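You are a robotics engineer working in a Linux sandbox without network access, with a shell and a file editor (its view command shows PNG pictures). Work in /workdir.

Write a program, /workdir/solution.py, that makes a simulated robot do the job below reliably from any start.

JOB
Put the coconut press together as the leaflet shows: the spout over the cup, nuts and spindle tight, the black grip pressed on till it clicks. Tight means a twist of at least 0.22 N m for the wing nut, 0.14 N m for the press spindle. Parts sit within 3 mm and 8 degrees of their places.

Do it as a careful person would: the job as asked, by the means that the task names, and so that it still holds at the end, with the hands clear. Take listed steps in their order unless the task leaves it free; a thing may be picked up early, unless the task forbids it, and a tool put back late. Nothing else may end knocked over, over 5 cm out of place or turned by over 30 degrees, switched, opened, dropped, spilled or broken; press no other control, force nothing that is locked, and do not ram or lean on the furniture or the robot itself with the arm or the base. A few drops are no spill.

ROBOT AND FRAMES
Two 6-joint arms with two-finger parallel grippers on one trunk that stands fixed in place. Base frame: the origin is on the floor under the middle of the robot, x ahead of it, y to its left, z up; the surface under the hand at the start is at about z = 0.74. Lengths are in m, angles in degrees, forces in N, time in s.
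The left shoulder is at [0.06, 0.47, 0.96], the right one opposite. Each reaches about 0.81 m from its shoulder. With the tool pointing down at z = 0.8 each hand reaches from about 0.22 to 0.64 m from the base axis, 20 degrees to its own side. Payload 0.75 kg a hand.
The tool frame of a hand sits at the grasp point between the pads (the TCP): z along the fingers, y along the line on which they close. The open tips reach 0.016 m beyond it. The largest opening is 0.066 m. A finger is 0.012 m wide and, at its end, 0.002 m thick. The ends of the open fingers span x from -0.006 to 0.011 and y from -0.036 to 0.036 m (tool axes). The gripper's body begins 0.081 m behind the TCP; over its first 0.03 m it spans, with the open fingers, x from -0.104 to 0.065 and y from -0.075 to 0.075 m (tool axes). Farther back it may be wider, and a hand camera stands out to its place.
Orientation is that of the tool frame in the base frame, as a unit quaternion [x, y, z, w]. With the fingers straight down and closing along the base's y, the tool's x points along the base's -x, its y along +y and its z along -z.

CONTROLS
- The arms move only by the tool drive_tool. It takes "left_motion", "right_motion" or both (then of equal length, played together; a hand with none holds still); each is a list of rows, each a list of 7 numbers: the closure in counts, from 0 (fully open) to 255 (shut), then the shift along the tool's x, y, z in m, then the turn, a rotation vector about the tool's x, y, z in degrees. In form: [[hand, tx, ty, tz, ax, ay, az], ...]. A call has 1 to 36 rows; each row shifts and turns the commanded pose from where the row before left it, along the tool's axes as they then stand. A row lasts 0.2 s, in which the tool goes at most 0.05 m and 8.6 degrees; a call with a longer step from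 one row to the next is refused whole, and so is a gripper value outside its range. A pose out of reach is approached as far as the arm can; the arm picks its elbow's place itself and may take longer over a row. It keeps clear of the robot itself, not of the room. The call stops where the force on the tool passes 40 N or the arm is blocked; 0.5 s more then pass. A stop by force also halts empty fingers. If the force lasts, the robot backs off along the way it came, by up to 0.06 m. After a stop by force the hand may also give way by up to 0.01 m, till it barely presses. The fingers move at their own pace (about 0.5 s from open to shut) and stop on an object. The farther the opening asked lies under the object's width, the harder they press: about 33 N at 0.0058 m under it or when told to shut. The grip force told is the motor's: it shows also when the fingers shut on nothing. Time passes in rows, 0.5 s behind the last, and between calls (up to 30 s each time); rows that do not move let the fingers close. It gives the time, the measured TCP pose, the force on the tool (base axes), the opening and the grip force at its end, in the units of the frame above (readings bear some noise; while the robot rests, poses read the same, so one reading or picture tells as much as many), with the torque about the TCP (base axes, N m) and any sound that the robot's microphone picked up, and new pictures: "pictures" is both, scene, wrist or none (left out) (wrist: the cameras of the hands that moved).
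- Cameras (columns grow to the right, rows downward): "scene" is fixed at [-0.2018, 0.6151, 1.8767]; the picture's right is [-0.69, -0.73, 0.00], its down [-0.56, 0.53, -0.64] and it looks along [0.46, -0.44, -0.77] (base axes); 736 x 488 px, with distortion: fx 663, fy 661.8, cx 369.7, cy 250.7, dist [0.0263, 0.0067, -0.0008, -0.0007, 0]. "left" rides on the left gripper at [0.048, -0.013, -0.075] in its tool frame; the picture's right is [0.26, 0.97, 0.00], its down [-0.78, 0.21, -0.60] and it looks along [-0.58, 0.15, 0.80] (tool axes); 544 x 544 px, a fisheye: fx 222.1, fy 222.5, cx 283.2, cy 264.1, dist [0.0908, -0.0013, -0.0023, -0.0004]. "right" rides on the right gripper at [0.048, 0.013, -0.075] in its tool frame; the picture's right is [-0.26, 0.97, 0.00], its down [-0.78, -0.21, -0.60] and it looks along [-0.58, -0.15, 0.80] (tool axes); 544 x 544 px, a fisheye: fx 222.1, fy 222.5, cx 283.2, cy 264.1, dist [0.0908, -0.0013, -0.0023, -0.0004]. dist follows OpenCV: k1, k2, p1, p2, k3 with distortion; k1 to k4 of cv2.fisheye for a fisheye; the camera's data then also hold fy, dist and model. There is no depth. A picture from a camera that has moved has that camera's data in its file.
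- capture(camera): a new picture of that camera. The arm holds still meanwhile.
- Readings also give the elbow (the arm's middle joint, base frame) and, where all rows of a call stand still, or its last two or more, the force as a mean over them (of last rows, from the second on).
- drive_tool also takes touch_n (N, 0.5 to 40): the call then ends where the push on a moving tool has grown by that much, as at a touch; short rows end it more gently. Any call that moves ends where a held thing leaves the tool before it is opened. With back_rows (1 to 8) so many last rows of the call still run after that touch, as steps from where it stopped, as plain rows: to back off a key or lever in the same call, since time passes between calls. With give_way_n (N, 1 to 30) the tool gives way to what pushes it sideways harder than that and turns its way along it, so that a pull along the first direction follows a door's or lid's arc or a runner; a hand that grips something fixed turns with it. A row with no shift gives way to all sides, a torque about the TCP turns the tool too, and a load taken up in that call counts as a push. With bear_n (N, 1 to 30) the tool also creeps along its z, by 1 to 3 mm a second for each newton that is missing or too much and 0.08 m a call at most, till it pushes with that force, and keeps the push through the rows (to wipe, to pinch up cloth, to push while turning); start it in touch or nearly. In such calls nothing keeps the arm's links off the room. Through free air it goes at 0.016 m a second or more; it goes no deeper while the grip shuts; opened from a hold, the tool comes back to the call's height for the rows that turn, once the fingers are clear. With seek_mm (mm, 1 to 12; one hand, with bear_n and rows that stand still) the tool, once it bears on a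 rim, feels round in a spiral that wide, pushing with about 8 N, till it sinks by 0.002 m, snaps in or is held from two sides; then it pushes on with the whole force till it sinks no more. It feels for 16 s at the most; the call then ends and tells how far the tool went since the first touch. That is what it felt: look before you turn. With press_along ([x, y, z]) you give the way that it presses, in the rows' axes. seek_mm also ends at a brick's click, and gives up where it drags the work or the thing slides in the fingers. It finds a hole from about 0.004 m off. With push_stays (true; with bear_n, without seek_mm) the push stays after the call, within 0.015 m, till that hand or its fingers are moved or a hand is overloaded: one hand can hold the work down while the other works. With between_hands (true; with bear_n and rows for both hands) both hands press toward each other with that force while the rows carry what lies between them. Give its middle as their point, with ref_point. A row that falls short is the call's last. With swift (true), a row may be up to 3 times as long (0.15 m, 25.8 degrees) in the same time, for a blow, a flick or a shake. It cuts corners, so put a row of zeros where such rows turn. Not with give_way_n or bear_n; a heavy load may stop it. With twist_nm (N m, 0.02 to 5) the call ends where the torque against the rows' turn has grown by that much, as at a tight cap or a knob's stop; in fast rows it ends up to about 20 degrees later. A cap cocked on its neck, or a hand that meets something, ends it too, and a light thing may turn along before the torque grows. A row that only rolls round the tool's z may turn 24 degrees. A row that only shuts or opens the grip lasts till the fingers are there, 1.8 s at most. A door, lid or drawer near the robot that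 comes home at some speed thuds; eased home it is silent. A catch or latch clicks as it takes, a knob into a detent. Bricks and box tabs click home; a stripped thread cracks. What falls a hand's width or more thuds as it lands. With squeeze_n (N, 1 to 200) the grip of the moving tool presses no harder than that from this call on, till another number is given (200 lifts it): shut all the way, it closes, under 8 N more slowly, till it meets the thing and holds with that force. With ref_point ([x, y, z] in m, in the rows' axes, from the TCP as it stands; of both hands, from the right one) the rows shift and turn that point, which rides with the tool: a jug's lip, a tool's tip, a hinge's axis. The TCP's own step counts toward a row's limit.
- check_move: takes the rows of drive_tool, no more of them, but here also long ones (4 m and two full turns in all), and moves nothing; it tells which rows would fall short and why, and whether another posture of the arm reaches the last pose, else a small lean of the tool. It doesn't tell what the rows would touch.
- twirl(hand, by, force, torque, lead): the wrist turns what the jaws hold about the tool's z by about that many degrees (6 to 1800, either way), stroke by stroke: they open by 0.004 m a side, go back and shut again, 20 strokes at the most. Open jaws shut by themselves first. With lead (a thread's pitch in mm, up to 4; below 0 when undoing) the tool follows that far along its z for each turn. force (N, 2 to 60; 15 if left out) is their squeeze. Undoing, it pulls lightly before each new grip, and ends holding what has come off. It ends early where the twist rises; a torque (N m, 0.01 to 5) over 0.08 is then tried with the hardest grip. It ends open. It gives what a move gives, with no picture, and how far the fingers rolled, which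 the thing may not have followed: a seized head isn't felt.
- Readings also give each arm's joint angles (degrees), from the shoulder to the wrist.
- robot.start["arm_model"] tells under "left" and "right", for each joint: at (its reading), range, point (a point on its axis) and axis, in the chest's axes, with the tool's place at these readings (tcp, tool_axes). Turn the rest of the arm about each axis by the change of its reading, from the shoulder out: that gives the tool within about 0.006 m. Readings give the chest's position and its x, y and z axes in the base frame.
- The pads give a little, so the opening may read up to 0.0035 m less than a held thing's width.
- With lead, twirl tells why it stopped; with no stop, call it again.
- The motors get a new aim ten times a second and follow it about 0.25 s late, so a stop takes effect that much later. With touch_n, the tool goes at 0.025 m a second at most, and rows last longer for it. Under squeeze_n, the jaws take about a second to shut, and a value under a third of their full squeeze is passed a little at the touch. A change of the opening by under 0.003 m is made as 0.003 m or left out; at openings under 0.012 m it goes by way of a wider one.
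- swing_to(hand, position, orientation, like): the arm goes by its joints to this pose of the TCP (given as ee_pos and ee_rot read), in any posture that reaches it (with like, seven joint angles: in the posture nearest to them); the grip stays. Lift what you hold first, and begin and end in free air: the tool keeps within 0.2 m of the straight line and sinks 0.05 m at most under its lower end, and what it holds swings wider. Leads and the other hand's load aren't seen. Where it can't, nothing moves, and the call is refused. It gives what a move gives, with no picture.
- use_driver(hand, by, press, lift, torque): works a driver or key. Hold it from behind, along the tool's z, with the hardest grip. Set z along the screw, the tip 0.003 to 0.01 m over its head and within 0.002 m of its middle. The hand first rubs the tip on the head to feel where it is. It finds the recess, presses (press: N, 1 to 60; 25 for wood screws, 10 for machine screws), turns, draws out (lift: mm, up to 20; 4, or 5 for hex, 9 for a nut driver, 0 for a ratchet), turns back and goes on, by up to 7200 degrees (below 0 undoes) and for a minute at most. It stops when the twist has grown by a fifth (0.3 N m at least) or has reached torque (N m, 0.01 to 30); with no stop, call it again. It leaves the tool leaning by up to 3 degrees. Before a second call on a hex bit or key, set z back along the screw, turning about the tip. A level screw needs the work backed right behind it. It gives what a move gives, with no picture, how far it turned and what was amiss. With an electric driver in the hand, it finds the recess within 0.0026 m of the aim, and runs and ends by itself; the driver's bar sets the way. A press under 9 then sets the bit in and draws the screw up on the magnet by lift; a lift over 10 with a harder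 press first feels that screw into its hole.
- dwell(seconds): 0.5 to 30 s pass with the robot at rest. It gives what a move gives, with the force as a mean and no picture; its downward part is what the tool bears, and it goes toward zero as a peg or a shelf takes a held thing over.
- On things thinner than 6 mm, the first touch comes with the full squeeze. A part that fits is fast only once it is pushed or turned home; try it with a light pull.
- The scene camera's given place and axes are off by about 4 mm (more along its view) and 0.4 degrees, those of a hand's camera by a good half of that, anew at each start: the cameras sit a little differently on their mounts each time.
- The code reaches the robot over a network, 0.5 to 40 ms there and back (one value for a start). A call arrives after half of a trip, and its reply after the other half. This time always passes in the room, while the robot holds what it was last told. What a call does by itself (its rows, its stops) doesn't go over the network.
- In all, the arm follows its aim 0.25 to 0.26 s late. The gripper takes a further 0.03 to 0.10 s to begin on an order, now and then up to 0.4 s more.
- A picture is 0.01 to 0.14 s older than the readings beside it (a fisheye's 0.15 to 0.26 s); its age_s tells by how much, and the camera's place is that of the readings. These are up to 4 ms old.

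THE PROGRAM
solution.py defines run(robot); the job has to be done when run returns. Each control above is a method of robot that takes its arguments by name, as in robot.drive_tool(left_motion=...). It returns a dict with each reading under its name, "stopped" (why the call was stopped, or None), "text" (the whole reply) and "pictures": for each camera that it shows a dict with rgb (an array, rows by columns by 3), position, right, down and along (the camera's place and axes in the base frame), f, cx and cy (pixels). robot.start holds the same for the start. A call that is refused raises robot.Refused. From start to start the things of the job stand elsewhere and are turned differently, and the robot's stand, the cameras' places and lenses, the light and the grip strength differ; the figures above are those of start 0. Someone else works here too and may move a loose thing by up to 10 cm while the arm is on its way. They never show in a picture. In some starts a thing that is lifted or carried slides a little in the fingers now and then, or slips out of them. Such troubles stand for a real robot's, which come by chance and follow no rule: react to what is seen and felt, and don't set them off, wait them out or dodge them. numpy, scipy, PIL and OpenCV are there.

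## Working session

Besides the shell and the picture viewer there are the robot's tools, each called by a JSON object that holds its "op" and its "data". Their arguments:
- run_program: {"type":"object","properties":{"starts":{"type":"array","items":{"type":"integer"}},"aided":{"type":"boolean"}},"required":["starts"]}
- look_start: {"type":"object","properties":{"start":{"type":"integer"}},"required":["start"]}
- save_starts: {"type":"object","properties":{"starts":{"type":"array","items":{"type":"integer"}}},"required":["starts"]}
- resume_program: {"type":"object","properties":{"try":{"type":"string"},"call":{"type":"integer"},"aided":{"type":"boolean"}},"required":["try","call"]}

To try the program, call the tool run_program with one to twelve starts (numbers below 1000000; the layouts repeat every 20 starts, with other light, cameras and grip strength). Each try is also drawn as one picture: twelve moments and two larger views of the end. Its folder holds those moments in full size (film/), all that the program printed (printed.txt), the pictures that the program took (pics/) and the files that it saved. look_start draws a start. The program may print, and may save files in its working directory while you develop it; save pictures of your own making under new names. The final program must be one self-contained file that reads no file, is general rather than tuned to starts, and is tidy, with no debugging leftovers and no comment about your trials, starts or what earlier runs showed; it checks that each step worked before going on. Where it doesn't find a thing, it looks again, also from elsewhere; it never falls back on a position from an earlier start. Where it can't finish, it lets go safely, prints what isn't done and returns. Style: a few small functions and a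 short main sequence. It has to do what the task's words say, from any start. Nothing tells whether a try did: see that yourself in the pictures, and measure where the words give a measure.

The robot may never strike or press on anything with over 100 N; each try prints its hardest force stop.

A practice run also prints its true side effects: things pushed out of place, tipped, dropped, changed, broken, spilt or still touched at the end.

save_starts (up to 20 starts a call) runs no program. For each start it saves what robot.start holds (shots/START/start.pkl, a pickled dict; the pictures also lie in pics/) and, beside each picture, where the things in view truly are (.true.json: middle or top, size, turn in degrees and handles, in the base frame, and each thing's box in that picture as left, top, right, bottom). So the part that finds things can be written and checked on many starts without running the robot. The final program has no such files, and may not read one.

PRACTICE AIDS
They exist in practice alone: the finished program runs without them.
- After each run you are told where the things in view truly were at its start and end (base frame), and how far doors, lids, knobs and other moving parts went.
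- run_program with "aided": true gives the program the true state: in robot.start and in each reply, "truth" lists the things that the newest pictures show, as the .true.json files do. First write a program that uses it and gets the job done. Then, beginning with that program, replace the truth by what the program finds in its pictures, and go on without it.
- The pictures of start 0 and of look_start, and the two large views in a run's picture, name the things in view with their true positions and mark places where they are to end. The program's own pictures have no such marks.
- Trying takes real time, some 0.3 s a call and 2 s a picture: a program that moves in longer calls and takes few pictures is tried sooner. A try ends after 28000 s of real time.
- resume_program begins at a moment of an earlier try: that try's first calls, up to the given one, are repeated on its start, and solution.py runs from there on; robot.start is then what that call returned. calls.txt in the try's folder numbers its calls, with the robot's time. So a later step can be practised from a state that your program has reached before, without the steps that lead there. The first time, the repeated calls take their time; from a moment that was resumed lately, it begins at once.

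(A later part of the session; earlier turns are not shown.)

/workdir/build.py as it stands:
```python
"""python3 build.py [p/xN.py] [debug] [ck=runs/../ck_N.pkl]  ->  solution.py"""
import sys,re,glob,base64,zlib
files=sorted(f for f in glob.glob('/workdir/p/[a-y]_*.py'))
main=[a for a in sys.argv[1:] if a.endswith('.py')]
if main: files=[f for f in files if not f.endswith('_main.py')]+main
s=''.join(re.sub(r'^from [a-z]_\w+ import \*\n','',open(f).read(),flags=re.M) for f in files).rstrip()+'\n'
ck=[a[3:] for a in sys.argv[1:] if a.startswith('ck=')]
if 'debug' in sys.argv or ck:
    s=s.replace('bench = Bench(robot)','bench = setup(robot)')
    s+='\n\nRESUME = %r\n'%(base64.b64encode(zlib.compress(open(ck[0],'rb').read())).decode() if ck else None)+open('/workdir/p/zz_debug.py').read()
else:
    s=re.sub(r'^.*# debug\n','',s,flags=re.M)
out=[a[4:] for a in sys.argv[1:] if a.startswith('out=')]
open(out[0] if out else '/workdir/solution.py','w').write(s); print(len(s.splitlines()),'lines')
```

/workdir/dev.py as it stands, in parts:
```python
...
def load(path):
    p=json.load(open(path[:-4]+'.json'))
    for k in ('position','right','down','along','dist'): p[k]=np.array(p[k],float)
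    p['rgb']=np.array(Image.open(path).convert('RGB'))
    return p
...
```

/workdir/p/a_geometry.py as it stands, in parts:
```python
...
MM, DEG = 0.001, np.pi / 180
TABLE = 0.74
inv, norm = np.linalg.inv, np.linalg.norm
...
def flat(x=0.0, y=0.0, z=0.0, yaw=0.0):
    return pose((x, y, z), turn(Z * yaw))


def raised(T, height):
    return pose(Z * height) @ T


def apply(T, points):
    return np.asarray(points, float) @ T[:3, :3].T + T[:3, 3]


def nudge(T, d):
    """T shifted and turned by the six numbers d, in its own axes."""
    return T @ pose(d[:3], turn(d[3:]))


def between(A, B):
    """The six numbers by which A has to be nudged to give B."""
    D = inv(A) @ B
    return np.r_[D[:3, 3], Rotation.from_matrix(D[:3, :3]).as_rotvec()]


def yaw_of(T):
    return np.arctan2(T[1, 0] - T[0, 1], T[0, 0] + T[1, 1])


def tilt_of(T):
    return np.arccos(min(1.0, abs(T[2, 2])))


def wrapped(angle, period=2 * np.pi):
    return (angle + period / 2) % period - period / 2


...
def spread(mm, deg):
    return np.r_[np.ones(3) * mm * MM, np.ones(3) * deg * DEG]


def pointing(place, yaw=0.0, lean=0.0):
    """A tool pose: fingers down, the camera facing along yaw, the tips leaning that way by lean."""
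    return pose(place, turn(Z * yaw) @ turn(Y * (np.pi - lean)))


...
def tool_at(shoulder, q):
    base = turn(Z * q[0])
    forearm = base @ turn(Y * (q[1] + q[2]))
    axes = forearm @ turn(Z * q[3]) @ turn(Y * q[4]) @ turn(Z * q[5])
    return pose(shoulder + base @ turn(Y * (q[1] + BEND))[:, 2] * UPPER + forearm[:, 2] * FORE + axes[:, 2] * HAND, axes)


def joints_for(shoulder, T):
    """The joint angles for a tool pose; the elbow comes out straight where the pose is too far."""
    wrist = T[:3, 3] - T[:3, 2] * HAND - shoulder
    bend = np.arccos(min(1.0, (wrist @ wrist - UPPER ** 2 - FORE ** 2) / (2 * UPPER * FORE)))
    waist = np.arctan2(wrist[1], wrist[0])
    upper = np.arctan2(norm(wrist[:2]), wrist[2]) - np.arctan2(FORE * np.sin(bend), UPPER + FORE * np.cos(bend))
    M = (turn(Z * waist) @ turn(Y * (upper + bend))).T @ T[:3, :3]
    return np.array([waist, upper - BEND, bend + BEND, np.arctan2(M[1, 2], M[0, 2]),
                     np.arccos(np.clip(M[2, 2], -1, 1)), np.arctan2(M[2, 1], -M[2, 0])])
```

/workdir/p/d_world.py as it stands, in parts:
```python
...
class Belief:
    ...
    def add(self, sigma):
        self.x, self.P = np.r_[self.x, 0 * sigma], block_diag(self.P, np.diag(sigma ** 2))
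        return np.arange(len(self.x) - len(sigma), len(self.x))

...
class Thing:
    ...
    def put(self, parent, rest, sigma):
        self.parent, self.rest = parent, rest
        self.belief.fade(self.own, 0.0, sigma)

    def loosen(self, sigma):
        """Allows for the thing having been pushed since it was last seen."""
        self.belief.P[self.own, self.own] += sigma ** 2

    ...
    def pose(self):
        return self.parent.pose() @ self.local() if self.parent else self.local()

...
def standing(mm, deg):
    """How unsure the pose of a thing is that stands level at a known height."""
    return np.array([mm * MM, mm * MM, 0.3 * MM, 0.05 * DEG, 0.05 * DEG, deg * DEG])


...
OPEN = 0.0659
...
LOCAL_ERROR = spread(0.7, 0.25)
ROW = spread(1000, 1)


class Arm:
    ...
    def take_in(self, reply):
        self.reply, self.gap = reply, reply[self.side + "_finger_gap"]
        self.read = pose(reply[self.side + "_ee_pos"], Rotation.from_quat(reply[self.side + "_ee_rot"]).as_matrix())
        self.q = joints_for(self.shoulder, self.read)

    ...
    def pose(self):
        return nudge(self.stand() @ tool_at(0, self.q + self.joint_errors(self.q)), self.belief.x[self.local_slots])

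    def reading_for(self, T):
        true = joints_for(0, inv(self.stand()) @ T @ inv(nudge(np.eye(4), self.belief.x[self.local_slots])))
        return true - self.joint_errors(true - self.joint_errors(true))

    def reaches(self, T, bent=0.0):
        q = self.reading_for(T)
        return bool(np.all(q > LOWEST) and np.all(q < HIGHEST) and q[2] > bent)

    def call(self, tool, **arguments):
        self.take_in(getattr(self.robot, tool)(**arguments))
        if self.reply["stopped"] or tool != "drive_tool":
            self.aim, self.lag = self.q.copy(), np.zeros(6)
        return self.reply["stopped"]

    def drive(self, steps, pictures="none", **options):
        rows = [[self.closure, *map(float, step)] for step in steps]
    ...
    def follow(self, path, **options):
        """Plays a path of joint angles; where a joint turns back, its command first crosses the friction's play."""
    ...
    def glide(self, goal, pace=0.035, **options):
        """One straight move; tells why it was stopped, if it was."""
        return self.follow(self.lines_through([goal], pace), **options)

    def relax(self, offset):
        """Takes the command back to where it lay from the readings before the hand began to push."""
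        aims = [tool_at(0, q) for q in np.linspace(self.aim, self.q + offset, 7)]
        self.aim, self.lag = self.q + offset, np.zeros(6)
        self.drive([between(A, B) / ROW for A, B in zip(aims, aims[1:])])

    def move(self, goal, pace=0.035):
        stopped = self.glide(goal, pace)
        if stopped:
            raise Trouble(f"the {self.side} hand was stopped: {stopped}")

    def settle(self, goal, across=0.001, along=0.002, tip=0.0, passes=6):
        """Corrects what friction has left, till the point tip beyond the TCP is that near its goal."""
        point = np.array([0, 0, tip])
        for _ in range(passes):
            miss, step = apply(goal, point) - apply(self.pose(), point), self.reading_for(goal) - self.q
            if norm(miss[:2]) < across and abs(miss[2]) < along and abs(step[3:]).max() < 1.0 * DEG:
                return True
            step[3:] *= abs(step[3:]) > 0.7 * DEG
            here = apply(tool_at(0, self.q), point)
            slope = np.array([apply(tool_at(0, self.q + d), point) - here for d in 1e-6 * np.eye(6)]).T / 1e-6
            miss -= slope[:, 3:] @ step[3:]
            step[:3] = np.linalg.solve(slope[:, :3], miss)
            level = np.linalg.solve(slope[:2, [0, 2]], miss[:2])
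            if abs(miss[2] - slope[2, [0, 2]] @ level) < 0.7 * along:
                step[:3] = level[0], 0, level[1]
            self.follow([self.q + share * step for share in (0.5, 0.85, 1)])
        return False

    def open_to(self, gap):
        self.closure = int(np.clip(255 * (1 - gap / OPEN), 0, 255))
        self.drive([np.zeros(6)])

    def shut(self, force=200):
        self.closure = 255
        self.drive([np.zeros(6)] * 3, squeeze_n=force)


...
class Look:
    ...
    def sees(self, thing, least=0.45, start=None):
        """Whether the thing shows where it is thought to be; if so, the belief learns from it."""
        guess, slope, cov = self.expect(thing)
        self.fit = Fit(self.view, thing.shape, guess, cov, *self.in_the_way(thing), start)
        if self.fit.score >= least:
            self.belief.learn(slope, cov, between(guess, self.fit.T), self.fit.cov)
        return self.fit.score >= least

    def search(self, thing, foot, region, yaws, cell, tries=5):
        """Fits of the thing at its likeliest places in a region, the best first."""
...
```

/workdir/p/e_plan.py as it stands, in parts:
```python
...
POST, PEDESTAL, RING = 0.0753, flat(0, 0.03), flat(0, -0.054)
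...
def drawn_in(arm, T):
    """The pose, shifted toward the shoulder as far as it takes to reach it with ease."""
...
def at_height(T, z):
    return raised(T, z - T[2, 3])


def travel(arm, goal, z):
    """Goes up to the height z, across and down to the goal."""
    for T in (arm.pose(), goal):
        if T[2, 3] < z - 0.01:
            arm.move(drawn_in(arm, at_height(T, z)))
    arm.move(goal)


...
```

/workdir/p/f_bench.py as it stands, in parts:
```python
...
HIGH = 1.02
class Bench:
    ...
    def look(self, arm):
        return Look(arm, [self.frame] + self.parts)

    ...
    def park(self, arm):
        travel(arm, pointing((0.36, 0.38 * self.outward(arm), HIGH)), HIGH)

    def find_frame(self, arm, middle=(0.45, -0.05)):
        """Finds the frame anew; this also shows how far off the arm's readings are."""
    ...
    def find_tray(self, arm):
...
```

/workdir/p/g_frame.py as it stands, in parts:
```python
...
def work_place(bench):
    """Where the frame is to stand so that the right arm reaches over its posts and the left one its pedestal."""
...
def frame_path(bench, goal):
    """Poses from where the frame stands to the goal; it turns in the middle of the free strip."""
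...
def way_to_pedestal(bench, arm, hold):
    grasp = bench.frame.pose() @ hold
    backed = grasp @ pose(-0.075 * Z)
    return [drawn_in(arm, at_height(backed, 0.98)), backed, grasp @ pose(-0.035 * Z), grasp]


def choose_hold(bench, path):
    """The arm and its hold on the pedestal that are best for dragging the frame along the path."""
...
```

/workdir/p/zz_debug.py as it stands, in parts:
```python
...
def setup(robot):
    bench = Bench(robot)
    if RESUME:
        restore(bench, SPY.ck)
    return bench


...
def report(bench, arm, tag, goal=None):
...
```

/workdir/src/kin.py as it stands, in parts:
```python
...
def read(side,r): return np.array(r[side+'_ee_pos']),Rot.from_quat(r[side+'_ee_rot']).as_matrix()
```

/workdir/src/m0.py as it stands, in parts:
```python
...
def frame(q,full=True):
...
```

View /workdir/tmp/a.png

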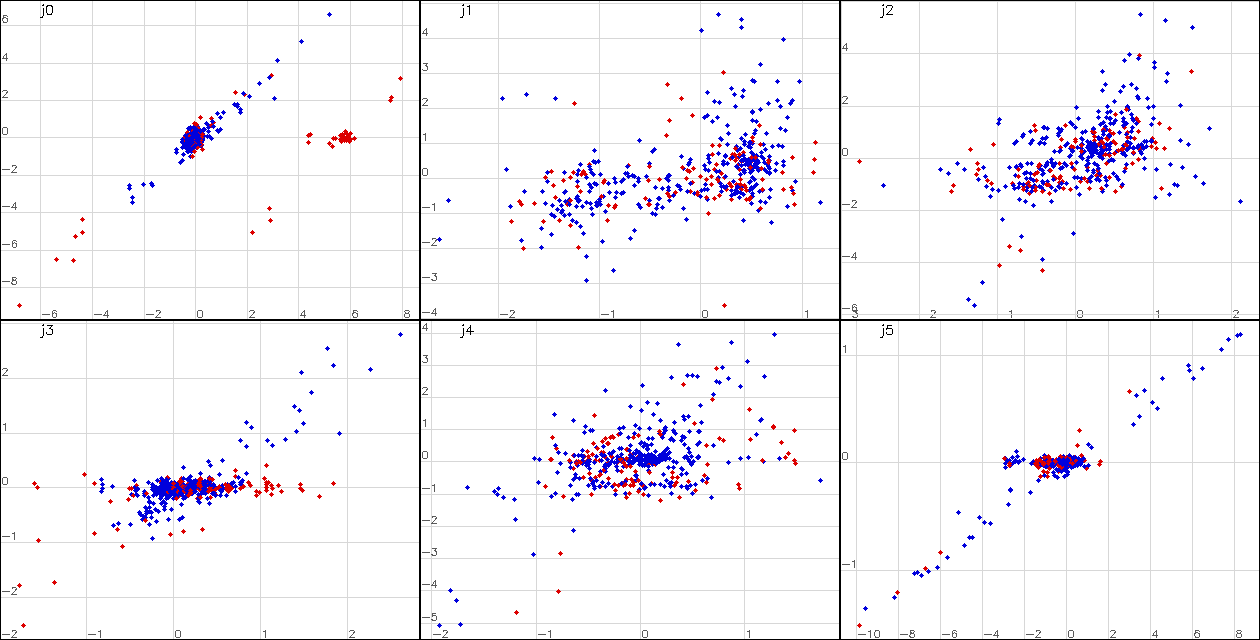

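```bash
cd /workdir && python3 - <<'E'
s=open('/workdir/p/d_world.py').read()
s=s.replace('''ROW = spread(1000, 1)
''','''STIFFNESS = np.array([1.25, 1.25, 1.5, 1.2, 2.0, 0.15]) / DEG
ROW = spread(1000, 1)
''')
s=s.replace('''        self.take_in(getattr(self.robot, tool)(**arguments))
        if self.reply["stopped"] or tool != "drive_tool":
            self.aim, self.lag = self.q.copy(), np.zeros(6)
        return self.reply["stopped"]
''','''        self.take_in(getattr(self.robot, tool)(**arguments))
        stopped = self.reply["stopped"] or ("out of reach" in self.reply["text"] and "it fell short")
        if stopped or tool != "drive_tool":
            self.aim, self.lag = self.q.copy(), np.zeros(6)
        return stopped
''')
s=s.replace('''    def relax(self, offset):''','''    def spring(self, q, force):
        """By how much the joints' commands have to lie beyond q for the tool to push with a force."""
        return point_slope(q, np.zeros(3)).T @ force / STIFFNESS

    def relax(self, offset):''')
s=s.replace('''            here = apply(tool_at(0, self.q), point)
            slope = np.array([apply(tool_at(0, self.q + d), point) - here for d in 1e-6 * np.eye(6)]).T / 1e-6
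''','''            slope = point_slope(self.q, point)
''')
open('/workdir/p/d_world.py','w').write(s)
s=open('/workdir/p/a_geometry.py').read()
s=s.replace('''def joints_for(''','''def point_slope(q, point):
    """How a point that rides with the tool moves with each joint."""
    return np.array([apply(tool_at(0, q + d) - tool_at(0, q), point) for d in 1e-6 * np.eye(6)]).T / 1e-6


def joints_for(''')
open('/workdir/p/a_geometry.py','w').write(s)
E
cat > p/x4.py <<'E'
def dense(A, B):
    t = wrapped(yaw_of(B) - yaw_of(A)); n = int(max(norm(B[:2, 3] - A[:2, 3]) / 0.007, abs(t) / (3.5 * DEG))) + 2
    return [flat(*(A[:2, 3] + s * (B[:2, 3] - A[:2, 3])), TABLE, yaw_of(A) + s * t) for s in np.linspace(0, 1, n + 1)[1:]]
def run(robot):
    bench = setup(robot); L, R = bench.left, bench.right; frame = bench.frame
    for arm in (bench.left, bench.right):
        arm.move(drawn_in(arm, at_height(arm.pose(), HIGH + 0.01)))
    bench.find_tray(bench.left)
    bench.find_frame(bench.right)
    bench.find_tray(bench.right)
    for x, y, z in ((0.36, 0.02, 0.79), (0.33, -0.05, 0.83), (0.33, -0.1, 0.93), (0.3, 0.05, 0.8)):
        for yaw, lean in ((-60, 0), (-60, 25), (-30, 40), (-60, 40), (-90, 40), (120, -25), (120, -40)):
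            T = pointing((x, y, z), yaw * DEG, lean * DEG)
            if L.reaches(T):
                r = SPY._r.check_move(left_motion=[[0, *map(float, between(L.read, T) / ROW)]]); SPY.n += 1
                print(x, y, z, yaw, lean, joints_for(L.shoulder, T) / DEG, r["text"][:200].replace("\n", " "))
    arm = R
    goal = work_place(bench); path = frame_path(bench, goal)
    cost, arm, hold = choose_hold(bench, path); print(cost, arm.side, tilt_of(hold) / DEG)
    travel(arm, way_to_pedestal(bench, arm, hold)[0], HIGH)
    for stage in (1, 2):
        frame.loosen(standing(3, 2)); bench.look(arm).sees(frame)
        arm.move(way_to_pedestal(bench, arm, hold)[stage], 0.02)
    bench.look(arm).sees(frame)
    arm.settle(way_to_pedestal(bench, arm, hold)[2])
    arm.move(frame.pose() @ hold, 0.012)
    arm.shut()
    report(bench, arm, "holds")
    hold, offset = inv(frame.pose()) @ arm.pose(), arm.aim - arm.q
    lift = 7 * Z
    arm.follow([arm.q + s * arm.spring(arm.q, lift) for s in (0.25, 0.5, 0.75, 1)] + [arm.q + arm.spring(arm.q, lift)] * 2)
    report(bench, arm, "pulls", frame.pose() @ hold)
    poses = [T for A, B in zip(path, path[1:]) for T in dense(A, B)]
    last = frame.pose()
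    for i in range(0, len(poses), 18):
        leg = poses[i:i + 18]
        q0 = arm.reading_for(last @ hold); last = leg[-1]
        qs = [arm.reading_for(T @ hold) for T in leg]
        arm.follow([arm.q + q - q0 + arm.spring(q, lift) - arm.spring(q0, lift) for q in qs])
        report(bench, arm, "leg", last @ hold)
        moved = arm.pose() @ inv(hold)
        frame.put(None, flat(*moved[:2, 3], TABLE, yaw_of(moved)), spread(3, 1) * [1, 1, 0.7, 1, 1, 6])
        bench.look(arm).sees(frame)
    arm.relax(offset)
    report(bench, arm, "relaxed", last @ hold)
    arm.open_to(OPEN)
    moved = arm.pose() @ inv(hold)
    frame.put(None, flat(*moved[:2, 3], TABLE, yaw_of(moved)), standing(4, 8))
    bench.look(arm).sees(frame)
    report(bench, arm, "opened", last @ hold)
    arm.move(raised(arm.pose(), 0.05))
E
python3 build.py p/x4.py debug
```

```text
1270 lines
```

{"op": "run_program", "data": {"starts": [2,12], "aided": true}}

```text
start 2: the program ran to its end; ended at 74 s after 59 calls; force stops 0; side effects: none; picture: runs/008_start2/film.png
truly, at the start (base frame, m): press frame middle [0.495, -0.08, 0.842], turned -21.0 degrees; milk cup middle [0.352, 0.203, 0.764], turned -89.0 degrees; milk strainer middle [0.361, 0.318, 0.755], turned -89.0 degrees; drip pan middle [0.528, 0.321, 0.757], turned -89.0 degrees; press basket middle [0.557, 0.198, 0.778], turned -89.0 degrees; plunger middle [0.455, 0.201, 0.762], turned -89.0 degrees; post spacer middle [0.489, -0.272, 0.763], turned -89.0 degrees; post spacer middle [0.49, -0.327, 0.763], turned -89.0 degrees; cross bar middle [0.565, -0.356, 0.75], turned -89.0 degrees; thick washer middle [0.419, -0.273, 0.757], turned -89.0 degrees; thick washer middle [0.42, -0.328,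 0.757], turned -89.0 degrees; wing nut middle [0.344, -0.28, 0.754], turned -89.0 degrees; wing nut middle [0.345, -0.352, 0.754], turned -89.0 degrees; press spindle middle [0.492, -0.417, 0.776], turned -89.0 degrees; star grip middle [0.397, -0.429, 0.757], turned -89.0 degrees; fittings tray middle [0.455, -0.358, 0.755], turned -89.0 degrees
truly, at the end (base frame, m): press frame middle [0.394, -0.074, 0.842], turned 44.0 degrees; milk cup middle [0.352, 0.203, 0.764], turned -89.0 degrees; milk strainer middle [0.361, 0.318, 0.755], turned -89.0 degrees; drip pan middle [0.528, 0.321, 0.757], turned -89.0 degrees; press basket middle [0.557, 0.198, 0.778], turned -89.0 degrees; plunger middle [0.455, 0.201, 0.762], turned -89.0 degrees; post spacer middle [0.489, -0.272, 0.763], turned -89.0 degrees; cross bar middle [0.565, -0.356, 0.75], turned -89.0 degrees; basket tray middle [0.457, 0.269, 0.748], turned -89.0 degrees; fittings tray middle [0.455, -0.358, 0.755], turned -89.0 degrees; leaflet middle [0.763, -0.047, 0.873], turned -91.0 degrees
was blocked; the commanded pose is now the measured one 
#44 leg: frame [493.96 -82.78] -21.7 | tcp [471.58 -51.05 795.38] gap 59.8 F [-1.   0.1 -0.2] T [-0.5  -0.04 -0.22] aim-q [0. 0. 0. 0. 0. 0.] miss [ 71.32 -50.02  -0.08] [ 2.52 -2.6   5.17]
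     #45 sees frame True 0.55/0.59 moved [ 0.01 -0.01  0.7 ] own [ 0.01 -0.    0.7   0.06  0.01  0.8 ]
#46 leg: frame [459.58 -81.19] -26.1 | tcp [445.49 -37.65 795.95] gap 59.6 F [11.4 12.4 -2.5] T [-0.69  1.72 -0.58] aim-q [ 1.49 -0.91  0.89 -0.44  0.23 -4.08] miss [ 87.31 -49.66   0.5 ] [ 3.07 -2.51 10.89]
     #47 sees frame True 0.50/0.55 moved [-1.09  2.87  1.61] own [ -1.06   2.89   1.61  -0.13  -0.47 -13.11]
#48 leg: frame [447.29 -66.66] -12.4 | tcp [394.52 -31.01 794.08] gap 59.8 F [-5.   8.4  5.2] T [-2.32 -0.14 -1.86] aim-q [ -2.22  -0.62   0.55  -0.76  -0.47 -10.27] miss [ 56.28 -29.84  -1.37] [ 2.46 -0.5  14.23]
     #49 sees frame False 0.13/0.49 moved [0. 0. 0.] own [0. 0. 0. 0. 0. 0.]
   #50 drive_tool: stopped in row 9 (right hand): the arm was blocked; the commanded pose is now the measured one 
#50 leg: frame [415.71 -55.52] 40.4 | tcp [381.98 -40.24 795.08] gap 59.3 F [-0.3  3.5 -3.8] T [-1.33 -0.23  0.07] aim-q [0. 0. 0. 0. 0. 0.] miss [ 49.41 -15.85  -0.37] [ 6.02  0.45 40.54]
     #51 sees frame False 0.06/0.55 moved [0. 0. 0.] own [0. 0. 0. 0. 0. 0.]
   #52 drive_tool: stopped in row 13 (right hand): the arm was blocked; the commanded pose is now the measured one 
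#52 leg: frame [408.62 -59.23] 56.7 | tcp [377.27 -52.18 792.56] gap 60.5 F [-0.7 -2.8  7.6] T [-0.02  0.09  0.41] aim-q [0. 0. 0. 0. 0. 0.] miss [33.06 -6.91 -2.89] [ 6.9   0.91 69.01]
     #53 sees frame False 0.07/0.62 moved [0. 0. 0.] own [0. 0. 0. 0. 0. 0.]
#54 leg: frame [406.35 -67.19] 71.3 | tcp [370.3 -52.5 791.8] gap 60.0 F [ 7.7 10.7  0.3] T [-1.51  0.88 -0.28] aim-q [ 0.41 -0.82  0.47  0.03  0.69 -5.38] miss [36.63 -4.14 -3.65] [ 8.    1.48 74.88]
     #55 sees frame False 0.06/0.62 moved [0. 0. 0.] own [0. 0. 0. 0. 0. 0.]
#56 relaxed: frame [401.01 -65.93] 74.8 | tcp [370.07 -52.39 791.77] gap 60.3 F [1.  0.8 7.3] T [-0.51  0.41  0.23] aim-q [-0.25 -0.03  0.1   0.18  0.04 -1.06] miss [36.4  -4.02 -3.69] [ 8.4   1.48 75.15]
     #58 sees frame False 0.06/0.54 moved [0. 0. 0.] own [0. 0. 0. 0. 0. 0.]
#58 opened: frame [401.72 -65.33] 73.5 | tcp [370.84 -51.87 791.03] gap 66.0 F [ 2.1  2.3 -0.1] T [-0.08  0.    0.04] aim-q [-0.21 -0.01 -0.1   0.13  0.63 -1.93] miss [37.16 -3.51 -4.43] [ 8.86  1.45 76.1 ]
calls 59 cpu 7

start 12: the program ran to its end; ended at 76 s after 57 calls; force stops 0; side effects: none; picture: runs/008_start12/film.png
truly, at the start (base frame, m): press frame middle [0.436, -0.092, 0.842], turned 14.0 degrees; milk cup middle [0.34, 0.172, 0.764], turned -85.0 degrees; milk strainer middle [0.34, 0.288, 0.755], turned -85.0 degrees; drip pan middle [0.507, 0.303, 0.757], turned -85.0 degrees; press basket middle [0.545, 0.182, 0.778], turned -85.0 degrees; plunger middle [0.443, 0.178, 0.762], turned -85.0 degrees; post spacer middle [0.502, -0.312, 0.763], turned -90.0 degrees; post spacer middle [0.502, -0.367, 0.763], turned -90.0 degrees; cross bar middle [0.577, -0.397, 0.75], turned -90.0 degrees; thick washer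 middle [0.432, -0.313, 0.757], turned -90.0 degrees; thick washer middle [0.432, -0.368, 0.757], turned -90.0 degrees; wing nut middle [0.357, -0.318, 0.754], turned -90.0 degrees; wing nut middle [0.357, -0.39, 0.754], turned -90.0 degrees; press spindle middle [0.503, -0.457, 0.776], turned -90.0 degrees; star grip middle [0.408, -0.468, 0.757], turned -90.0 degrees; fittings tray middle [0.467, -0.398, 0.755], turned -90.0 degrees
truly, at the end (base frame, m): press frame middle [0.308, -0.014, 0.842], turned 126.0 degrees; milk cup middle [0.335, 0.185, 0.764], turned -88.0 degrees; milk strainer middle [0.341, 0.3, 0.755], turned -88.0 degrees; drip pan middle [0.508, 0.309, 0.757], turned -88.0 degrees; press basket middle [0.541, 0.186, 0.778], turned -88.0 degrees; plunger middle [0.438, 0.186, 0.762], turned -88.0 degrees; post spacer middle [0.502, -0.312, 0.763], turned -90.0 degrees; post spacer middle [0.502, -0.367, 0.763], turned -90.0 degrees; cross bar middle [0.577, -0.397, 0.75], turned -90.0 degrees; thick washer middle [0.432, -0.313, 0.757], turned -90.0 degrees; thick washer middle [0.432, -0.368, 0.757], turned -90.0 degrees; wing nut middle [0.357, -0.318, 0.754], turned -90.0 degrees; wing nut middle [0.357, -0.39, 0.754], turned -90.0 degrees; press spindle middle [0.503, -0.457, 0.776], turned -90.0 degrees; star grip middle [0.408, -0.468, 0.757], turned -90.0 degrees; basket tray middle [0.438, 0.254, 0.748], turned -88.0 degrees
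ed [-0.5  -0.04 -0.02] own [-12.14   5.4    0.13   0.01  -0.01   0.47]
#42 holds: frame [433.97 -91.84] 13.4 | tcp [429.49 -62.08 793.53] gap 59.6 F [-0.7 -0.5 -0.3] T [ 0.68 -0.4   0.02] aim-q [ 0.06 -0.19  1.03  0.25 -0.31 -0.29]
#43 pulls: frame [433.97 -91.84] 13.4 | tcp [429.49 -62.09 793.62] gap 59.6 F [  0.4   1.8 -21.9] T [ 0.24 -0.13 -0.1 ] aim-q [ 0.03 -4.66 -0.63  0.15 -0.26 -0.37] miss [-0.   -0.01  0.09] [-0.02 -0.11  0.  ]
#44 leg: frame [433.97 -91.84] 13.4 | tcp [364.61 -66.23 793.6 ] gap 59.4 F [15.5  8.1 -8.1] T [-0.64  0.24  0.08] aim-q [ 4.11 -4.79  0.88  2.08 -0.06 -0.34] miss [ 36.15 -17.01   0.21] [-0.85 -1.77  2.84]
     #45 sees frame True 0.58/0.55 moved [1.58 1.08 0.69] own [ 1.8   0.65  0.69  0.39 -0.33 10.31]
#46 leg: frame [373.08 -94.7 ] 24.8 | tcp [321.69 -64.19 795.54] gap 51.7 F [  9.2   4.  -12.4] T [ 0.6   0.47 -0.74] aim-q [ 2.33 -4.08  0.24  0.23  0.18 -5.32] miss [11.9  -2.02  2.14] [-1.28 -1.63  6.35]
     #47 sees frame False 0.15/0.51 moved [0. 0. 0.] own [0. 0. 0. 0. 0. 0.]
   #48 drive_tool: stopped in row 9 (right hand): the held thing left the tool; the commanded pose is now the measured one 
#48 leg: frame [345.89 -81.67] 55.4 | tcp [303.47 -64.2  808.57] gap 19.9 F [ 4.   2.6 -5.1] T [-0.42  1.54 -0.18] aim-q [0. 0. 0. 0. 0. 0.] miss [-1.99 20.27 15.18] [-1.29 -3.2  26.17]
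     #49 sees frame False 0.06/0.39 moved [0. 0. 0.] own [0. 0. 0. 0. 0. 0.]
#50 leg: frame [333.14 -68.9 ] 79.9 | tcp [281.42 -62.01 809.71] gap 19.3 F [-7.7 12.7  2.3] T [-1.61  1.71 -0.82] aim-q [-4.59 -0.51  0.5  -1.9  -0.5  -5.24] miss [-36.54  41.44  16.31] [-0.34 -3.85 27.93]
     #51 sees frame False 0.04/0.40 moved [0. 0. 0.] own [0. 0. 0. 0. 0. 0.]
#52 leg: frame [307.2  -44.73] 122.4 | tcp [290.88 -62.61 806.63] gap 17.0 F [-18.1 -23.   16.4] T [-0.86  0.88 -0.42] aim-q [-1.45  0.85 -1.48 -0.1  -2.67 -2.27] miss [-23.97  12.06  13.24] [-1.55 -0.79 27.1 ]
     #53 sees frame False 0.06/0.39 moved [0. 0. 0.] own [0. 0. 0. 0. 0. 0.]
#54 relaxed: frame [307.36 -38.87] 147.9 | tcp [289.78 -62.83 807.07] gap 16.8 F [3.3 7.2 8.6] T [-1.94  0.13 -0.37] aim-q [-0.35  0.16  0.49  1.08  0.18 -0.99] miss [-25.08  11.84  13.67] [-0.99 -0.26 26.95]
     #56 sees frame False 0.07/0.61 moved [0. 0. 0.] own [0. 0. 0. 0. 0. 0.]
#56 opened: frame [304.98 -38.77] 148.5 | tcp [288.07 -62.54 806.78] gap 65.9 F [1.6 1.5 0.3] T [-0.1   0.15 -0.18] aim-q [-0.49  0.1   0.53  0.92 -0.02 -0.63] miss [-26.78  12.13  13.38] [-1.24 -0.29 26.53]
calls 57 cpu 6
```

```bash
cd /workdir && cat > tmp/k2.py <<'E'
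from dev import *
from d_world import *
import glob,re
np.set_printoptions(suppress=True,precision=1,linewidth=200)
for run in sorted(glob.glob('runs/00[78]_*')):
    start,L=pickle.load(open(run+'/log.pkl','rb'))
    for side in('left','right'):
        sh=np.add(start['chest position'],start['arm_model'][side]['point'][1])
        rd=lambda r:pose(r[side+'_ee_pos'],Rotation.from_quat(r[side+'_ee_rot']).as_matrix())
        cmd=prev=rd(start)
        for e in L:
            r=e['reply'];rows=e['kw'].get(side+'_motion')
            if not rows: continue
            m=re.search(r'row (\d+)',r['stopped'] or '');k=int(m.group(1)) if m else len(rows);c0=cmd
            for row in rows[:k]: cmd=nudge(cmd,np.array(row[1:])*ROW)
            d=between(rd(r),cmd);lag=norm(d[:3])*1e3,norm(d[3:])/DEG
            if r['stopped'] or lag[0]>28 or lag[1]>7:
                print(run[5:],side[0],e['n'],'row',k,'/',len(rows),'lag %.0f mm %.1f deg'%lag,'dq',(joints_for(sh,cmd)-joints_for(sh,rd(r)))/DEG,'moved %.0f mm %.0f deg'%(norm(between(prev,rd(r))[:3])*1e3,norm(between(prev,rd(r))[3:])/DEG),'last row %.1f mm %.1f deg'%(norm(rows[k-1][1:4])*1e3,norm(rows[k-1][4:])),(r['stopped'] or '')[30:60])
            if r['stopped'] or 'out of reach' in r['text']: cmd=rd(r)
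            prev=rd(r)
E
python3 - < tmp/k2.py | grep -v "007_start9 l 3\|007_start9 l 4\|007_start9 l 5[4-9]\|007_start9 l 6"; head -40 runs/008_start2/printed.txt | cut -c1-220
```

```text
007_start16 l 26 row 35 / 35 lag 47 mm 2.4 deg dq [-4.7  0.4 -0.2 -1.7 -0.1 -6. ] moved 61 mm 18 deg last row 0.0 mm 0.0 deg 
007_start16 l 27 row 35 / 35 lag 15 mm 8.8 deg dq [ 1.9  0.1  0.2 -0.6 -0.1 -6.7] moved 74 mm 47 deg last row 0.0 mm 0.0 deg 
007_start16 l 28 row 26 / 26 lag 13 mm 10.1 deg dq [ 1.5 -1.3  0.8 -1.4  0.4 -8. ] moved 21 mm 33 deg last row 0.0 mm 0.0 deg 
007_start16 l 29 row 13 / 13 lag 24 mm 13.6 deg dq [ 2.9 -0.2  1.5 -1.8  0.7 -9.9] moved 4 mm 7 deg last row 0.0 mm 0.0 deg 
007_start16 r 96 row 8 / 8 lag 13 mm 7.0 deg dq [ 0.8  0.8 -1.2 -0.4 -1.8 -5.6] moved 3 mm 4 deg last row 0.0 mm 0.0 deg 
007_start2 r 21 row 26 / 35 lag 91 mm 6.8 deg dq [ 8.3 -2.   1.8  2.1 -0.8  1.4] moved 50 mm 6 deg last row 3.9 mm 0.0 deg : the arm was blocked; the com
007_start2 r 22 row 35 / 35 lag 11 mm 7.7 deg dq [ 1.  -1.   0.8 -0.3  1.  -6.5] moved 3 mm 7 deg last row 0.0 mm 0.0 deg 
007_start2 r 23 row 35 / 35 lag 18 mm 9.0 deg dq [ 1.7 -1.   0.6 -0.2  0.6 -7.2] moved 24 mm 37 deg last row 0.0 mm 0.0 deg 
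007_start2 r 24 row 35 / 35 lag 54 mm 12.8 deg dq [ 5.2 -0.6  0.4  1.6  1.2 -8.2] moved 23 mm 46 deg last row 0.0 mm 0.0 deg 
007_start2 r 25 row 7 / 35 lag 57 mm 16.9 deg dq [  5.2  -0.5   0.5   2.5   1.1 -12.5] moved 5 mm 6 deg last row 1.1 mm 1.5 deg  the arm was blocked; the comm
007_start2 r 45 row 21 / 35 lag 90 mm 10.3 deg dq [ 8.5  0.2  0.3  2.7 -1.7 -2.5] moved 26 mm 8 deg last row 4.5 mm 0.0 deg : the arm was blocked; the com
007_start2 r 46 row 35 / 35 lag 19 mm 7.9 deg dq [ 1.9 -0.6  0.   0.2  0.4 -6.1] moved 7 mm 15 deg last row 0.0 mm 0.0 deg 
007_start2 r 47 row 30 / 35 lag 48 mm 18.0 deg dq [  4.7  -0.7  -0.2   1.6   0.4 -14.1] moved 17 mm 33 deg last row 1.2 mm 1.5 deg : the arm was blocked; the com
007_start2 r 67 row 35 / 35 lag 43 mm 8.8 deg dq [ 4.1 -1.7  1.3  1.1  0.1 -5.1] moved 56 mm 12 deg last row 0.0 mm 0.0 deg 
007_start2 r 68 row 32 / 35 lag 17 mm 15.1 deg dq [  1.1  -1.6   1.    1.3  -0.5 -14.6] moved 24 mm 44 deg last row 0.2 mm 0.4 deg : the arm was blocked; the com
007_start2 r 69 row 20 / 35 lag 10 mm 15.6 deg dq [  0.6  -0.9   0.4   0.8  -0.4 -15.4] moved 4 mm 3 deg last row 0.6 mm 1.5 deg : the arm was blocked; the com
007_start2 r 88 row 35 / 35 lag 5 mm 10.0 deg dq [ 0.1 -0.6  0.  -0.7  0.5 -9.5] moved 13 mm 30 deg last row 0.0 mm 0.0 deg 
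007_start2 r 89 row 12 / 20 lag 7 mm 19.4 deg dq [  0.4   0.9  -0.6   0.5   0.  -19.3] moved 16 mm 12 deg last row 0.9 mm 2.0 deg : the arm was blocked; the com
007_start2 r 90 row 17 / 23 lag 17 mm 15.5 deg dq [  1.5  -0.9   0.1   0.5  -0.6 -14.3] moved 5 mm 3 deg last row 0.8 mm 1.1 deg : the arm was blocked; the com
007_start2 r 109 row 35 / 35 lag 7 mm 7.6 deg dq [ 0.1 -0.3 -0.5 -0.6 -0.1 -7.1] moved 14 mm 30 deg last row 0.0 mm 0.0 deg 
007_start2 r 111 row 8 / 8 lag 26 mm 10.1 deg dq [ 2.9 -1.5  0.8 -0.5 -0.4 -6.9] moved 1 mm 1 deg last row 0.0 mm 0.0 deg 
007_start4 l 28 row 35 / 35 lag 48 mm 6.2 deg dq [-4.7 -1.2  0.4  0.7  0.7  0.7] moved 137 mm 7 deg last row 0.0 mm 0.0 deg 
007_start4 l 29 row 25 / 25 lag 55 mm 4.8 deg dq [-5.4  0.6 -0.7 -1.6 -0.3  0.7] moved 42 mm 18 deg last row 0.0 mm 0.0 deg 
007_start4 l 30 row 25 / 25 lag 73 mm 7.1 deg dq [-6.8  0.2 -0.5 -0.9  1.   0.2] moved 39 mm 3 deg last row 0.0 mm 0.0 deg 
007_start8 r 22 row 35 / 35 lag 32 mm 4.3 deg dq [ 3.1  0.2 -0.2  1.9  0.3  6.1] moved 101 mm 10 deg last row 0.0 mm 0.0 deg 
007_start8 r 23 row 14 / 35 lag 16 mm 12.9 deg dq [ 1.1 -0.9  0.4  1.6 -1.  13. ] moved 7 mm 11 deg last row 5.2 mm 1.5 deg : the arm was blocked; the com
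007_start8 r 24 row 35 / 35 lag 7 mm 8.2 deg dq [ 0.2 -0.7  0.   0.1 -0.4  8.3] moved 6 mm 10 deg last row 0.0 mm 0.0 deg 
007_start8 r 25 row 35 / 35 lag 17 mm 7.5 deg dq [-1.7 -0.7 -0.  -0.3 -0.6  5.9] moved 29 mm 45 deg last row 0.0 mm 0.0 deg 
007_start8 r 26 row 35 / 35 lag 14 mm 9.9 deg dq [-1.7 -1.1  0.7  0.8  0.7  7.7] moved 9 mm 47 deg last row 0.0 mm 0.0 deg 
007_start8 r 27 row 35 / 35 lag 18 mm 10.7 deg dq [-2.5 -1.1  0.7  1.4  0.9  7.4] moved 12 mm 28 deg last row 0.0 mm 0.0 deg 
007_start8 r 28 row 13 / 13 lag 18 mm 11.5 deg dq [-2.5 -1.1  0.8  1.4  0.8  8.2] moved 1 mm 2 deg last row 0.0 mm 0.0 deg 
007_start8 r 47 row 35 / 35 lag 15 mm 8.4 deg dq [-2.  -1.2  1.   0.8  0.1  5.8] moved 47 mm 23 deg last row 0.0 mm 0.0 deg 
007_start8 r 49 row 12 / 12 lag 34 mm 3.1 deg dq [ 3.2  0.2 -0.4  2.3 -1.8  0.4] moved 18 mm 5 deg last row 0.0 mm 0.0 deg 
007_start9 l 26 row 35 / 35 lag 45 mm 5.0 deg dq [-4.4 -1.8  1.1 -0.3 -0.5  0.5] moved 149 mm 2 deg last row 0.0 mm 0.0 deg 
007_start9 l 27 row 7 / 7 lag 44 mm 4.8 deg dq [-4.4 -1.4  0.7 -0.  -0.4  0.1] moved 12 mm 1 deg last row 0.0 mm 0.0 deg 
007_start9 l 28 row 20 / 20 lag 79 mm 8.9 deg dq [-7.9  0.3 -0.1 -0.5 -1.4  0.6] moved 8 mm 0 deg last row 0.0 mm 0.0 deg 
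007_start9 l 29 row 6 / 6 lag 80 mm 8.8 deg dq [ 8.  -0.5  0.4  0.3  1.5 -0.1] moved 0 mm 1 deg last row 13.3 mm 1.4 deg 
007_start9 l 50 row 3 / 3 lag 59 mm 6.8 deg dq [ 5.9  0.6  0.3  1.1 -0.2 -1.3] moved 1 mm 0 deg last row 0.0 mm 0.0 deg 
007_start9 l 52 row 35 / 35 lag 30 mm 3.9 deg dq [ 2.8  0.8 -1.   0.1 -1.2 -0.8] moved 67 mm 41 deg last row 0.0 mm 0.0 deg 
007_start9 r 83 row 6 / 9 lag 71 mm 5.7 deg dq [-3.7 -5.5 -3.6  1.1  7.8  1.1] moved 17 mm 4 deg last row 12.7 mm 0.5 deg  the force on the tool passed 
008_start12 r 43 row 7 / 7 lag 51 mm 5.6 deg dq [ 0.  -4.7 -0.6  0.1 -0.3 -0.4] moved 0 mm 0 deg last row 0.0 mm 0.0 deg 
008_start12 r 44 row 19 / 19 lag 58 mm 5.5 deg dq [ 4.1 -4.8  0.9  2.1 -0.1 -0.3] moved 65 mm 2 deg last row 0.0 mm 0.0 deg 
008_start12 r 45 row 1 / 1 lag 57 mm 5.3 deg dq [ 4.1 -4.7  0.8  2.   0.1 -0.2] moved 1 mm 0 deg last row 0.0 mm 0.0 deg 
008_start12 r 46 row 19 / 19 lag 41 mm 8.3 deg dq [ 2.3 -4.1  0.2  0.2  0.2 -5.3] moved 36 mm 40 deg last row 0.0 mm 0.0 deg 
008_start12 r 47 row 1 / 1 lag 40 mm 7.8 deg dq [ 2.3 -4.   0.2  0.2  0.2 -4.8] moved 1 mm 1 deg last row 0.0 mm 0.0 deg 
008_start12 r 48 row 9 / 19 lag 24 mm 5.9 deg dq [ 0.7 -2.9  0.6 -0.7 -0.9 -3.8] moved 22 mm 24 deg last row 1.3 mm 2.5 deg  the held thing left the tool;
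008_start12 r 50 row 19 / 19 lag 43 mm 2.6 deg dq [-4.6 -0.5  0.5 -1.9 -0.5 -5.2] moved 22 mm 43 deg last row 0.0 mm 0.0 deg 
008_start12 r 51 row 1 / 1 lag 43 mm 2.6 deg dq [-4.6 -0.5  0.5 -1.9 -0.5 -5.2] moved 0 mm 0 deg last row 0.0 mm 0.0 deg 
008_start2 r 43 row 7 / 7 lag 63 mm 6.5 deg dq [-0.2 -4.9 -1.  -0.2 -0.7 -0.6] moved 3 mm 0 deg last row 0.0 mm 0.0 deg 
008_start2 r 44 row 19 / 19 lag 104 mm 8.4 deg dq [ 7.8 -5.7  0.9  2.5  0.   0.7] moved 36 mm 6 deg last row 0.0 mm 0.0 deg : the arm was blocked; the com
008_start2 r 48 row 19 / 19 lag 24 mm 8.7 deg dq [ -2.2  -0.6   0.5  -0.8  -0.5 -10.3] moved 52 mm 39 deg last row 0.0 mm 0.0 deg 
008_start2 r 49 row 1 / 1 lag 24 mm 8.7 deg dq [ -2.2  -0.6   0.4  -0.9  -0.4 -10.1] moved 0 mm 0 deg last row 0.0 mm 0.0 deg 
008_start2 r 50 row 9 / 19 lag 28 mm 13.3 deg dq [ -3.1  -0.4   0.5   0.6  -0.1 -16.7] moved 15 mm 16 deg last row 1.5 mm 2.4 deg  the arm was blocked; the comm
008_start2 r 52 row 13 / 19 lag 15 mm 16.6 deg dq [ -1.    1.1  -1.1  -1.5   0.8 -16.9] moved 13 mm 15 deg last row 1.4 mm 2.4 deg : the arm was blocked; the com
     #6 sees frame True 0.71/0.95 moved [ 0.   -0.27  0.  ] own [  0.23 -18.99  -0.01   0.    -0.     0.43]
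0.36 0.02 0.79 -60 0 [-56.3   49.21  64.59  -0.    66.2    3.7 ] every row is in reach
0.36 0.02 0.79 -60 25 [-55.61  36.74  93.48  -4.4   24.91   7.97] every row is in reach
0.36 0.02 0.79 -30 40 [-63.9   36.73 100.94  71.29  22.24 -97.14] every row is in reach
0.36 0.02 0.79 -90 40 [-46.97  38.05  98.14 -66.45  28.58  99.16] every row is in reach
0.33 -0.05 0.83 -60 0 [-62.55  58.88  37.67   0.    83.45  -2.55] every row is in reach
0.33 -0.05 0.83 -60 25 [-62.98  39.59  78.7    2.1   36.76  -4.38] every row is in reach
0.33 -0.05 0.83 -30 40 [-70.77  39.29  85.55  50.13  33.16 -78.52] every row is in reach
0.33 -0.05 0.83 -60 40 [-63.26  35.46  93.05  10.36  11.73 -12.65] every row is in reach
0.33 -0.05 0.83 -90 40 [-55.4   38.19  87.71 -49.63  28.62  73.77] every row is in reach
0.33 -0.05 0.83 120 -40 [-63.26  35.46  93.05  10.36  11.73 167.35] left hand would fall short: row 1 (row 1: joint 6 at its end (1 is at the shoulder); short by 0.01 m and 3.0 degrees; another posture of the arm reaches
0.33 -0.1 0.93 -60 25 [-65.36  42.83  52.61   2.62  59.68  -6.18] every row is in reach
0.33 -0.1 0.93 -30 40 [-72.55  39.82  63.52  34.35  50.4  -58.66] every row is in reach
0.33 -0.1 0.93 -60 40 [-65.83  33.98  73.97   7.    32.39 -10.38] every row is in reach
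0.33 -0.1 0.93 -90 40 [-58.54  37.04  68.53 -29.59  42.79  47.73] every row is in reach
0.33 -0.1 0.93 120 -40 [-65.83  33.98  73.97   7.    32.39 169.62] left hand would fall short: row 1 (row 1: joint 6 at its end (1 is at the shoulder); short by 0.019 m and 6.0 degrees; another posture of the arm reaches
0.3 0.05 0.8 -60 0 [-60.24  37.66  84.88   0.    57.46  -0.24] every row is in reach
0.3 0.05 0.8 -60 25 [-60.29  27.64 108.74   0.38  18.63  -0.63] every row is in reach
0.3 0.05 0.8 -30 40 [ -70.08   29.13  114.02   80.96   24.77 -112.87] every row is in reach
0.3 0.05 0.8 -90 40 [-50.53  29.05 114.19 -81.51  24.4  112.94] every row is in reach
8.437694630384915 right 10.000000000000012
     #30 sees frame True 0.72/1.00 moved [ 0.91 -0.99  0.01] own [  1.44 -19.57   0.     0.     0.    -0.08]
     #32 sees frame True 0.64/0.87 moved [-0.21  0.65  0.03] own [  1.01 -19.05   0.03   0.01  -0.    -0.07]
     #34 sees frame True 0.61/0.70 moved [-0.33  0.98 -0.04] own [  0.34 -18.26  -0.01   0.01  -0.01   0.05]
#42 holds: frame [493.96 -82.78] -21.7 | tcp [506.03 -52.38 795.45] gap 59.8 F [-4.4 -1.9  0.2] T [-0.41 -0.32 -0.18] aim-q [-0.24 -0.23  0.53  0.26 -0.55 -0.67]
#43 pulls: frame [493.96 -82.78] -21.7 | tcp [507.13 -51.88 797.72] gap 59.8 F [ -0.4  -0.6 -22.1] T [ 0.39 -0.14 -0.03] aim-q [-0.24 -4.9  -0.99 -0.15 -0.68 -0.57] miss [1.09 0.5  2.27] [-0.08 -0.36 -0.12]
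   #44 drive_tool: stopped in row 19 (right hand): the arm was blocked; the commanded pose is now the measured one 
#44 leg: frame [493.96 -82.78] -21.7 | tcp [471.58 -51.05 795.38] gap 59.8 F [-1.   0.1 -0.2] T [-0.5  -0.04 -0.22] aim-q [0. 0. 0. 0. 0. 0.] miss [ 71.32 -50.02  -0.08] [ 2.52 -2.6   5.17]
     #45 sees frame True 0.55/0.59 moved [ 0.01 -0.01  0.7 ] own [ 0.01 -0.    0.7   0.06  0.01  0.8 ]
#46 leg: frame [459.58 -81.19] -26.1 | tcp [445.49 -37.65 795.95] gap 59.6 F [11.4 12.4 -2.5] T [-0.69  1.72 -0.58] aim-q [ 1.49 -0.91  0.89 -0.44  0.23 -4.08] miss [ 87.31 -49.66   0.5 ] [ 3.07 -2.51 10.89]
     #47 sees frame True 0.50/0.55 moved [-1.09  2.87  1.61] own [ -1.06   2.89   1.61  -0.13  -0.47 -13.11]
#48 leg: frame [447.29 -66.66] -12.4 | tcp [394.52 -31.01 794.08] gap 59.8 F [-5.   8.4  5.2] T [-2.32 -0.14 -1.86] aim-q [ -2.22  -0.62   0.55  -0.76  -0.47 -10.27] miss [ 56.28 -29.84  -1.37] [ 2.46 -0.5  14.23]
     #49 sees frame False 0.13/0.49 moved [0. 0. 0.] own [0. 0. 0. 0. 0. 0.]
   #50 drive_tool: stopped in row 9 (right hand): the arm was blocked; the commanded pose is now the measured one 
#50 leg: frame [415.71 -55.52] 40.4 | tcp [381.98 -40.24 795.08] gap 59.3 F [-0.3  3.5 -3.8] T [-1.33 -0.23  0.07] aim-q [0. 0. 0. 0. 0. 0.] miss [ 49.41 -15.85  -0.37] [ 6.02  0.45 40.54]
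     #51 sees frame False 0.06/0.55 moved [0. 0. 0.] own [0. 0. 0. 0. 0. 0.]
   #52 drive_tool: stopped in row 13 (right hand): the arm was blocked; the commanded pose is now the measured one 
#52 leg: frame [408.62 -59.23] 56.7 | tcp [377.27 -52.18 792.56] gap 60.5 F [-0.7 -2.8  7.6] T [-0.02  0.09  0.41] aim-q [0. 0. 0. 0. 0. 0.] miss [33.06 -6.91 -2.89] [ 6.9   0.91 69.01]
     #53 sees frame False 0.07/0.62 moved [0. 0. 0.] own [0. 0. 0. 0. 0. 0.]
#54 leg: frame [406.35 -67.19] 71.3 | tcp [370.3 -52.5 791.8] gap 60.0 F [ 7.7 10.7  0.3] T [-1.51  0.88 -0.28] aim-q [ 0.41 -0.82  0.47  0.03  0.69 -5.38] miss [36.63 -4.14 -3.65] [ 8.    1.48 74.88]
```

```bash
cd /workdir
cat > p/x5.py <<'E'
def run(robot):
    bench = setup(robot); L, R = bench.left, bench.right; frame = bench.frame
    for arm in (bench.left, bench.right):
        arm.move(drawn_in(arm, at_height(arm.pose(), HIGH + 0.01)))
    bench.park(L)
    bench.find_frame(bench.right)
    arm = R
    hold = PEDESTAL @ pointing((-POST, 0, 0.14), 0) @ pose((-0.004, 0, 0))
    travel(arm, raised(frame.pose() @ hold, 0.10), HIGH)
    bench.look(arm).sees(frame)
    arm.move(raised(frame.pose() @ hold, 0.03), 0.02)
    bench.look(arm).sees(frame)
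    arm.move(frame.pose() @ hold, 0.01); arm.settle(frame.pose() @ hold)
    arm.shut(); report(bench, arm, "holds")
    z0, offset = arm.pose()[2, 3], arm.aim - arm.q
    def leg(way, count, up):
        P0 = frame.pose(); p0 = apply(P0, (-POST, 0.03, 0))
        for i in range(count):
            F = frame.pose()
            T = at_height(F @ pose(np.array(way) * 0.012) @ hold, z0)
            arm.glide(T, 0.01)
            post = apply(arm.pose(), (0.004, 0, 0)); old = apply(F, (-POST, 0.03, 0))
            d = F[:3, :3].T @ (post - old)
            N = F @ flat(-POST + d[0], 0.03 + d[1], 0, -d[1] / 0.22) @ flat(POST, -0.03)
            frame.put(None, flat(*N[:2, 3], TABLE, yaw_of(N)), spread(2, 0.5) * [1, 1, 0.5, 1, 1, 5])
            if i % 2 or i == count - 1: bench.look(arm).sees(frame)
            print("   step", d[:2] * 1e3, "turn %.1f" % (wrapped(yaw_of(frame.pose()) - yaw_of(F)) / DEG), "post in tool", apply(inv(arm.pose()) @ frame.pose(), (-POST, 0.03, 0.14)) * 1e3)
            report(bench, arm, "drag")
        p1 = apply(frame.pose(), (-POST, 0.03, 0))
        print("LEG", way, "post moved", P0[:3, :3].T @ (p1 - p0) * 1e3, "frame", between(P0, frame.pose()) / spread(1, 1))
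        arm.relax(offset)
    leg((0, 1, 0), 9, 0)
    leg((0, -1, 0), 10, 0)
    leg((-1, 0, 0), 8, 0)
    arm.open_to(0.04)
    arm.move(raised(arm.pose(), 0.1))
E
python3 build.py p/x5.py debug
```

```text
1255 lines
```

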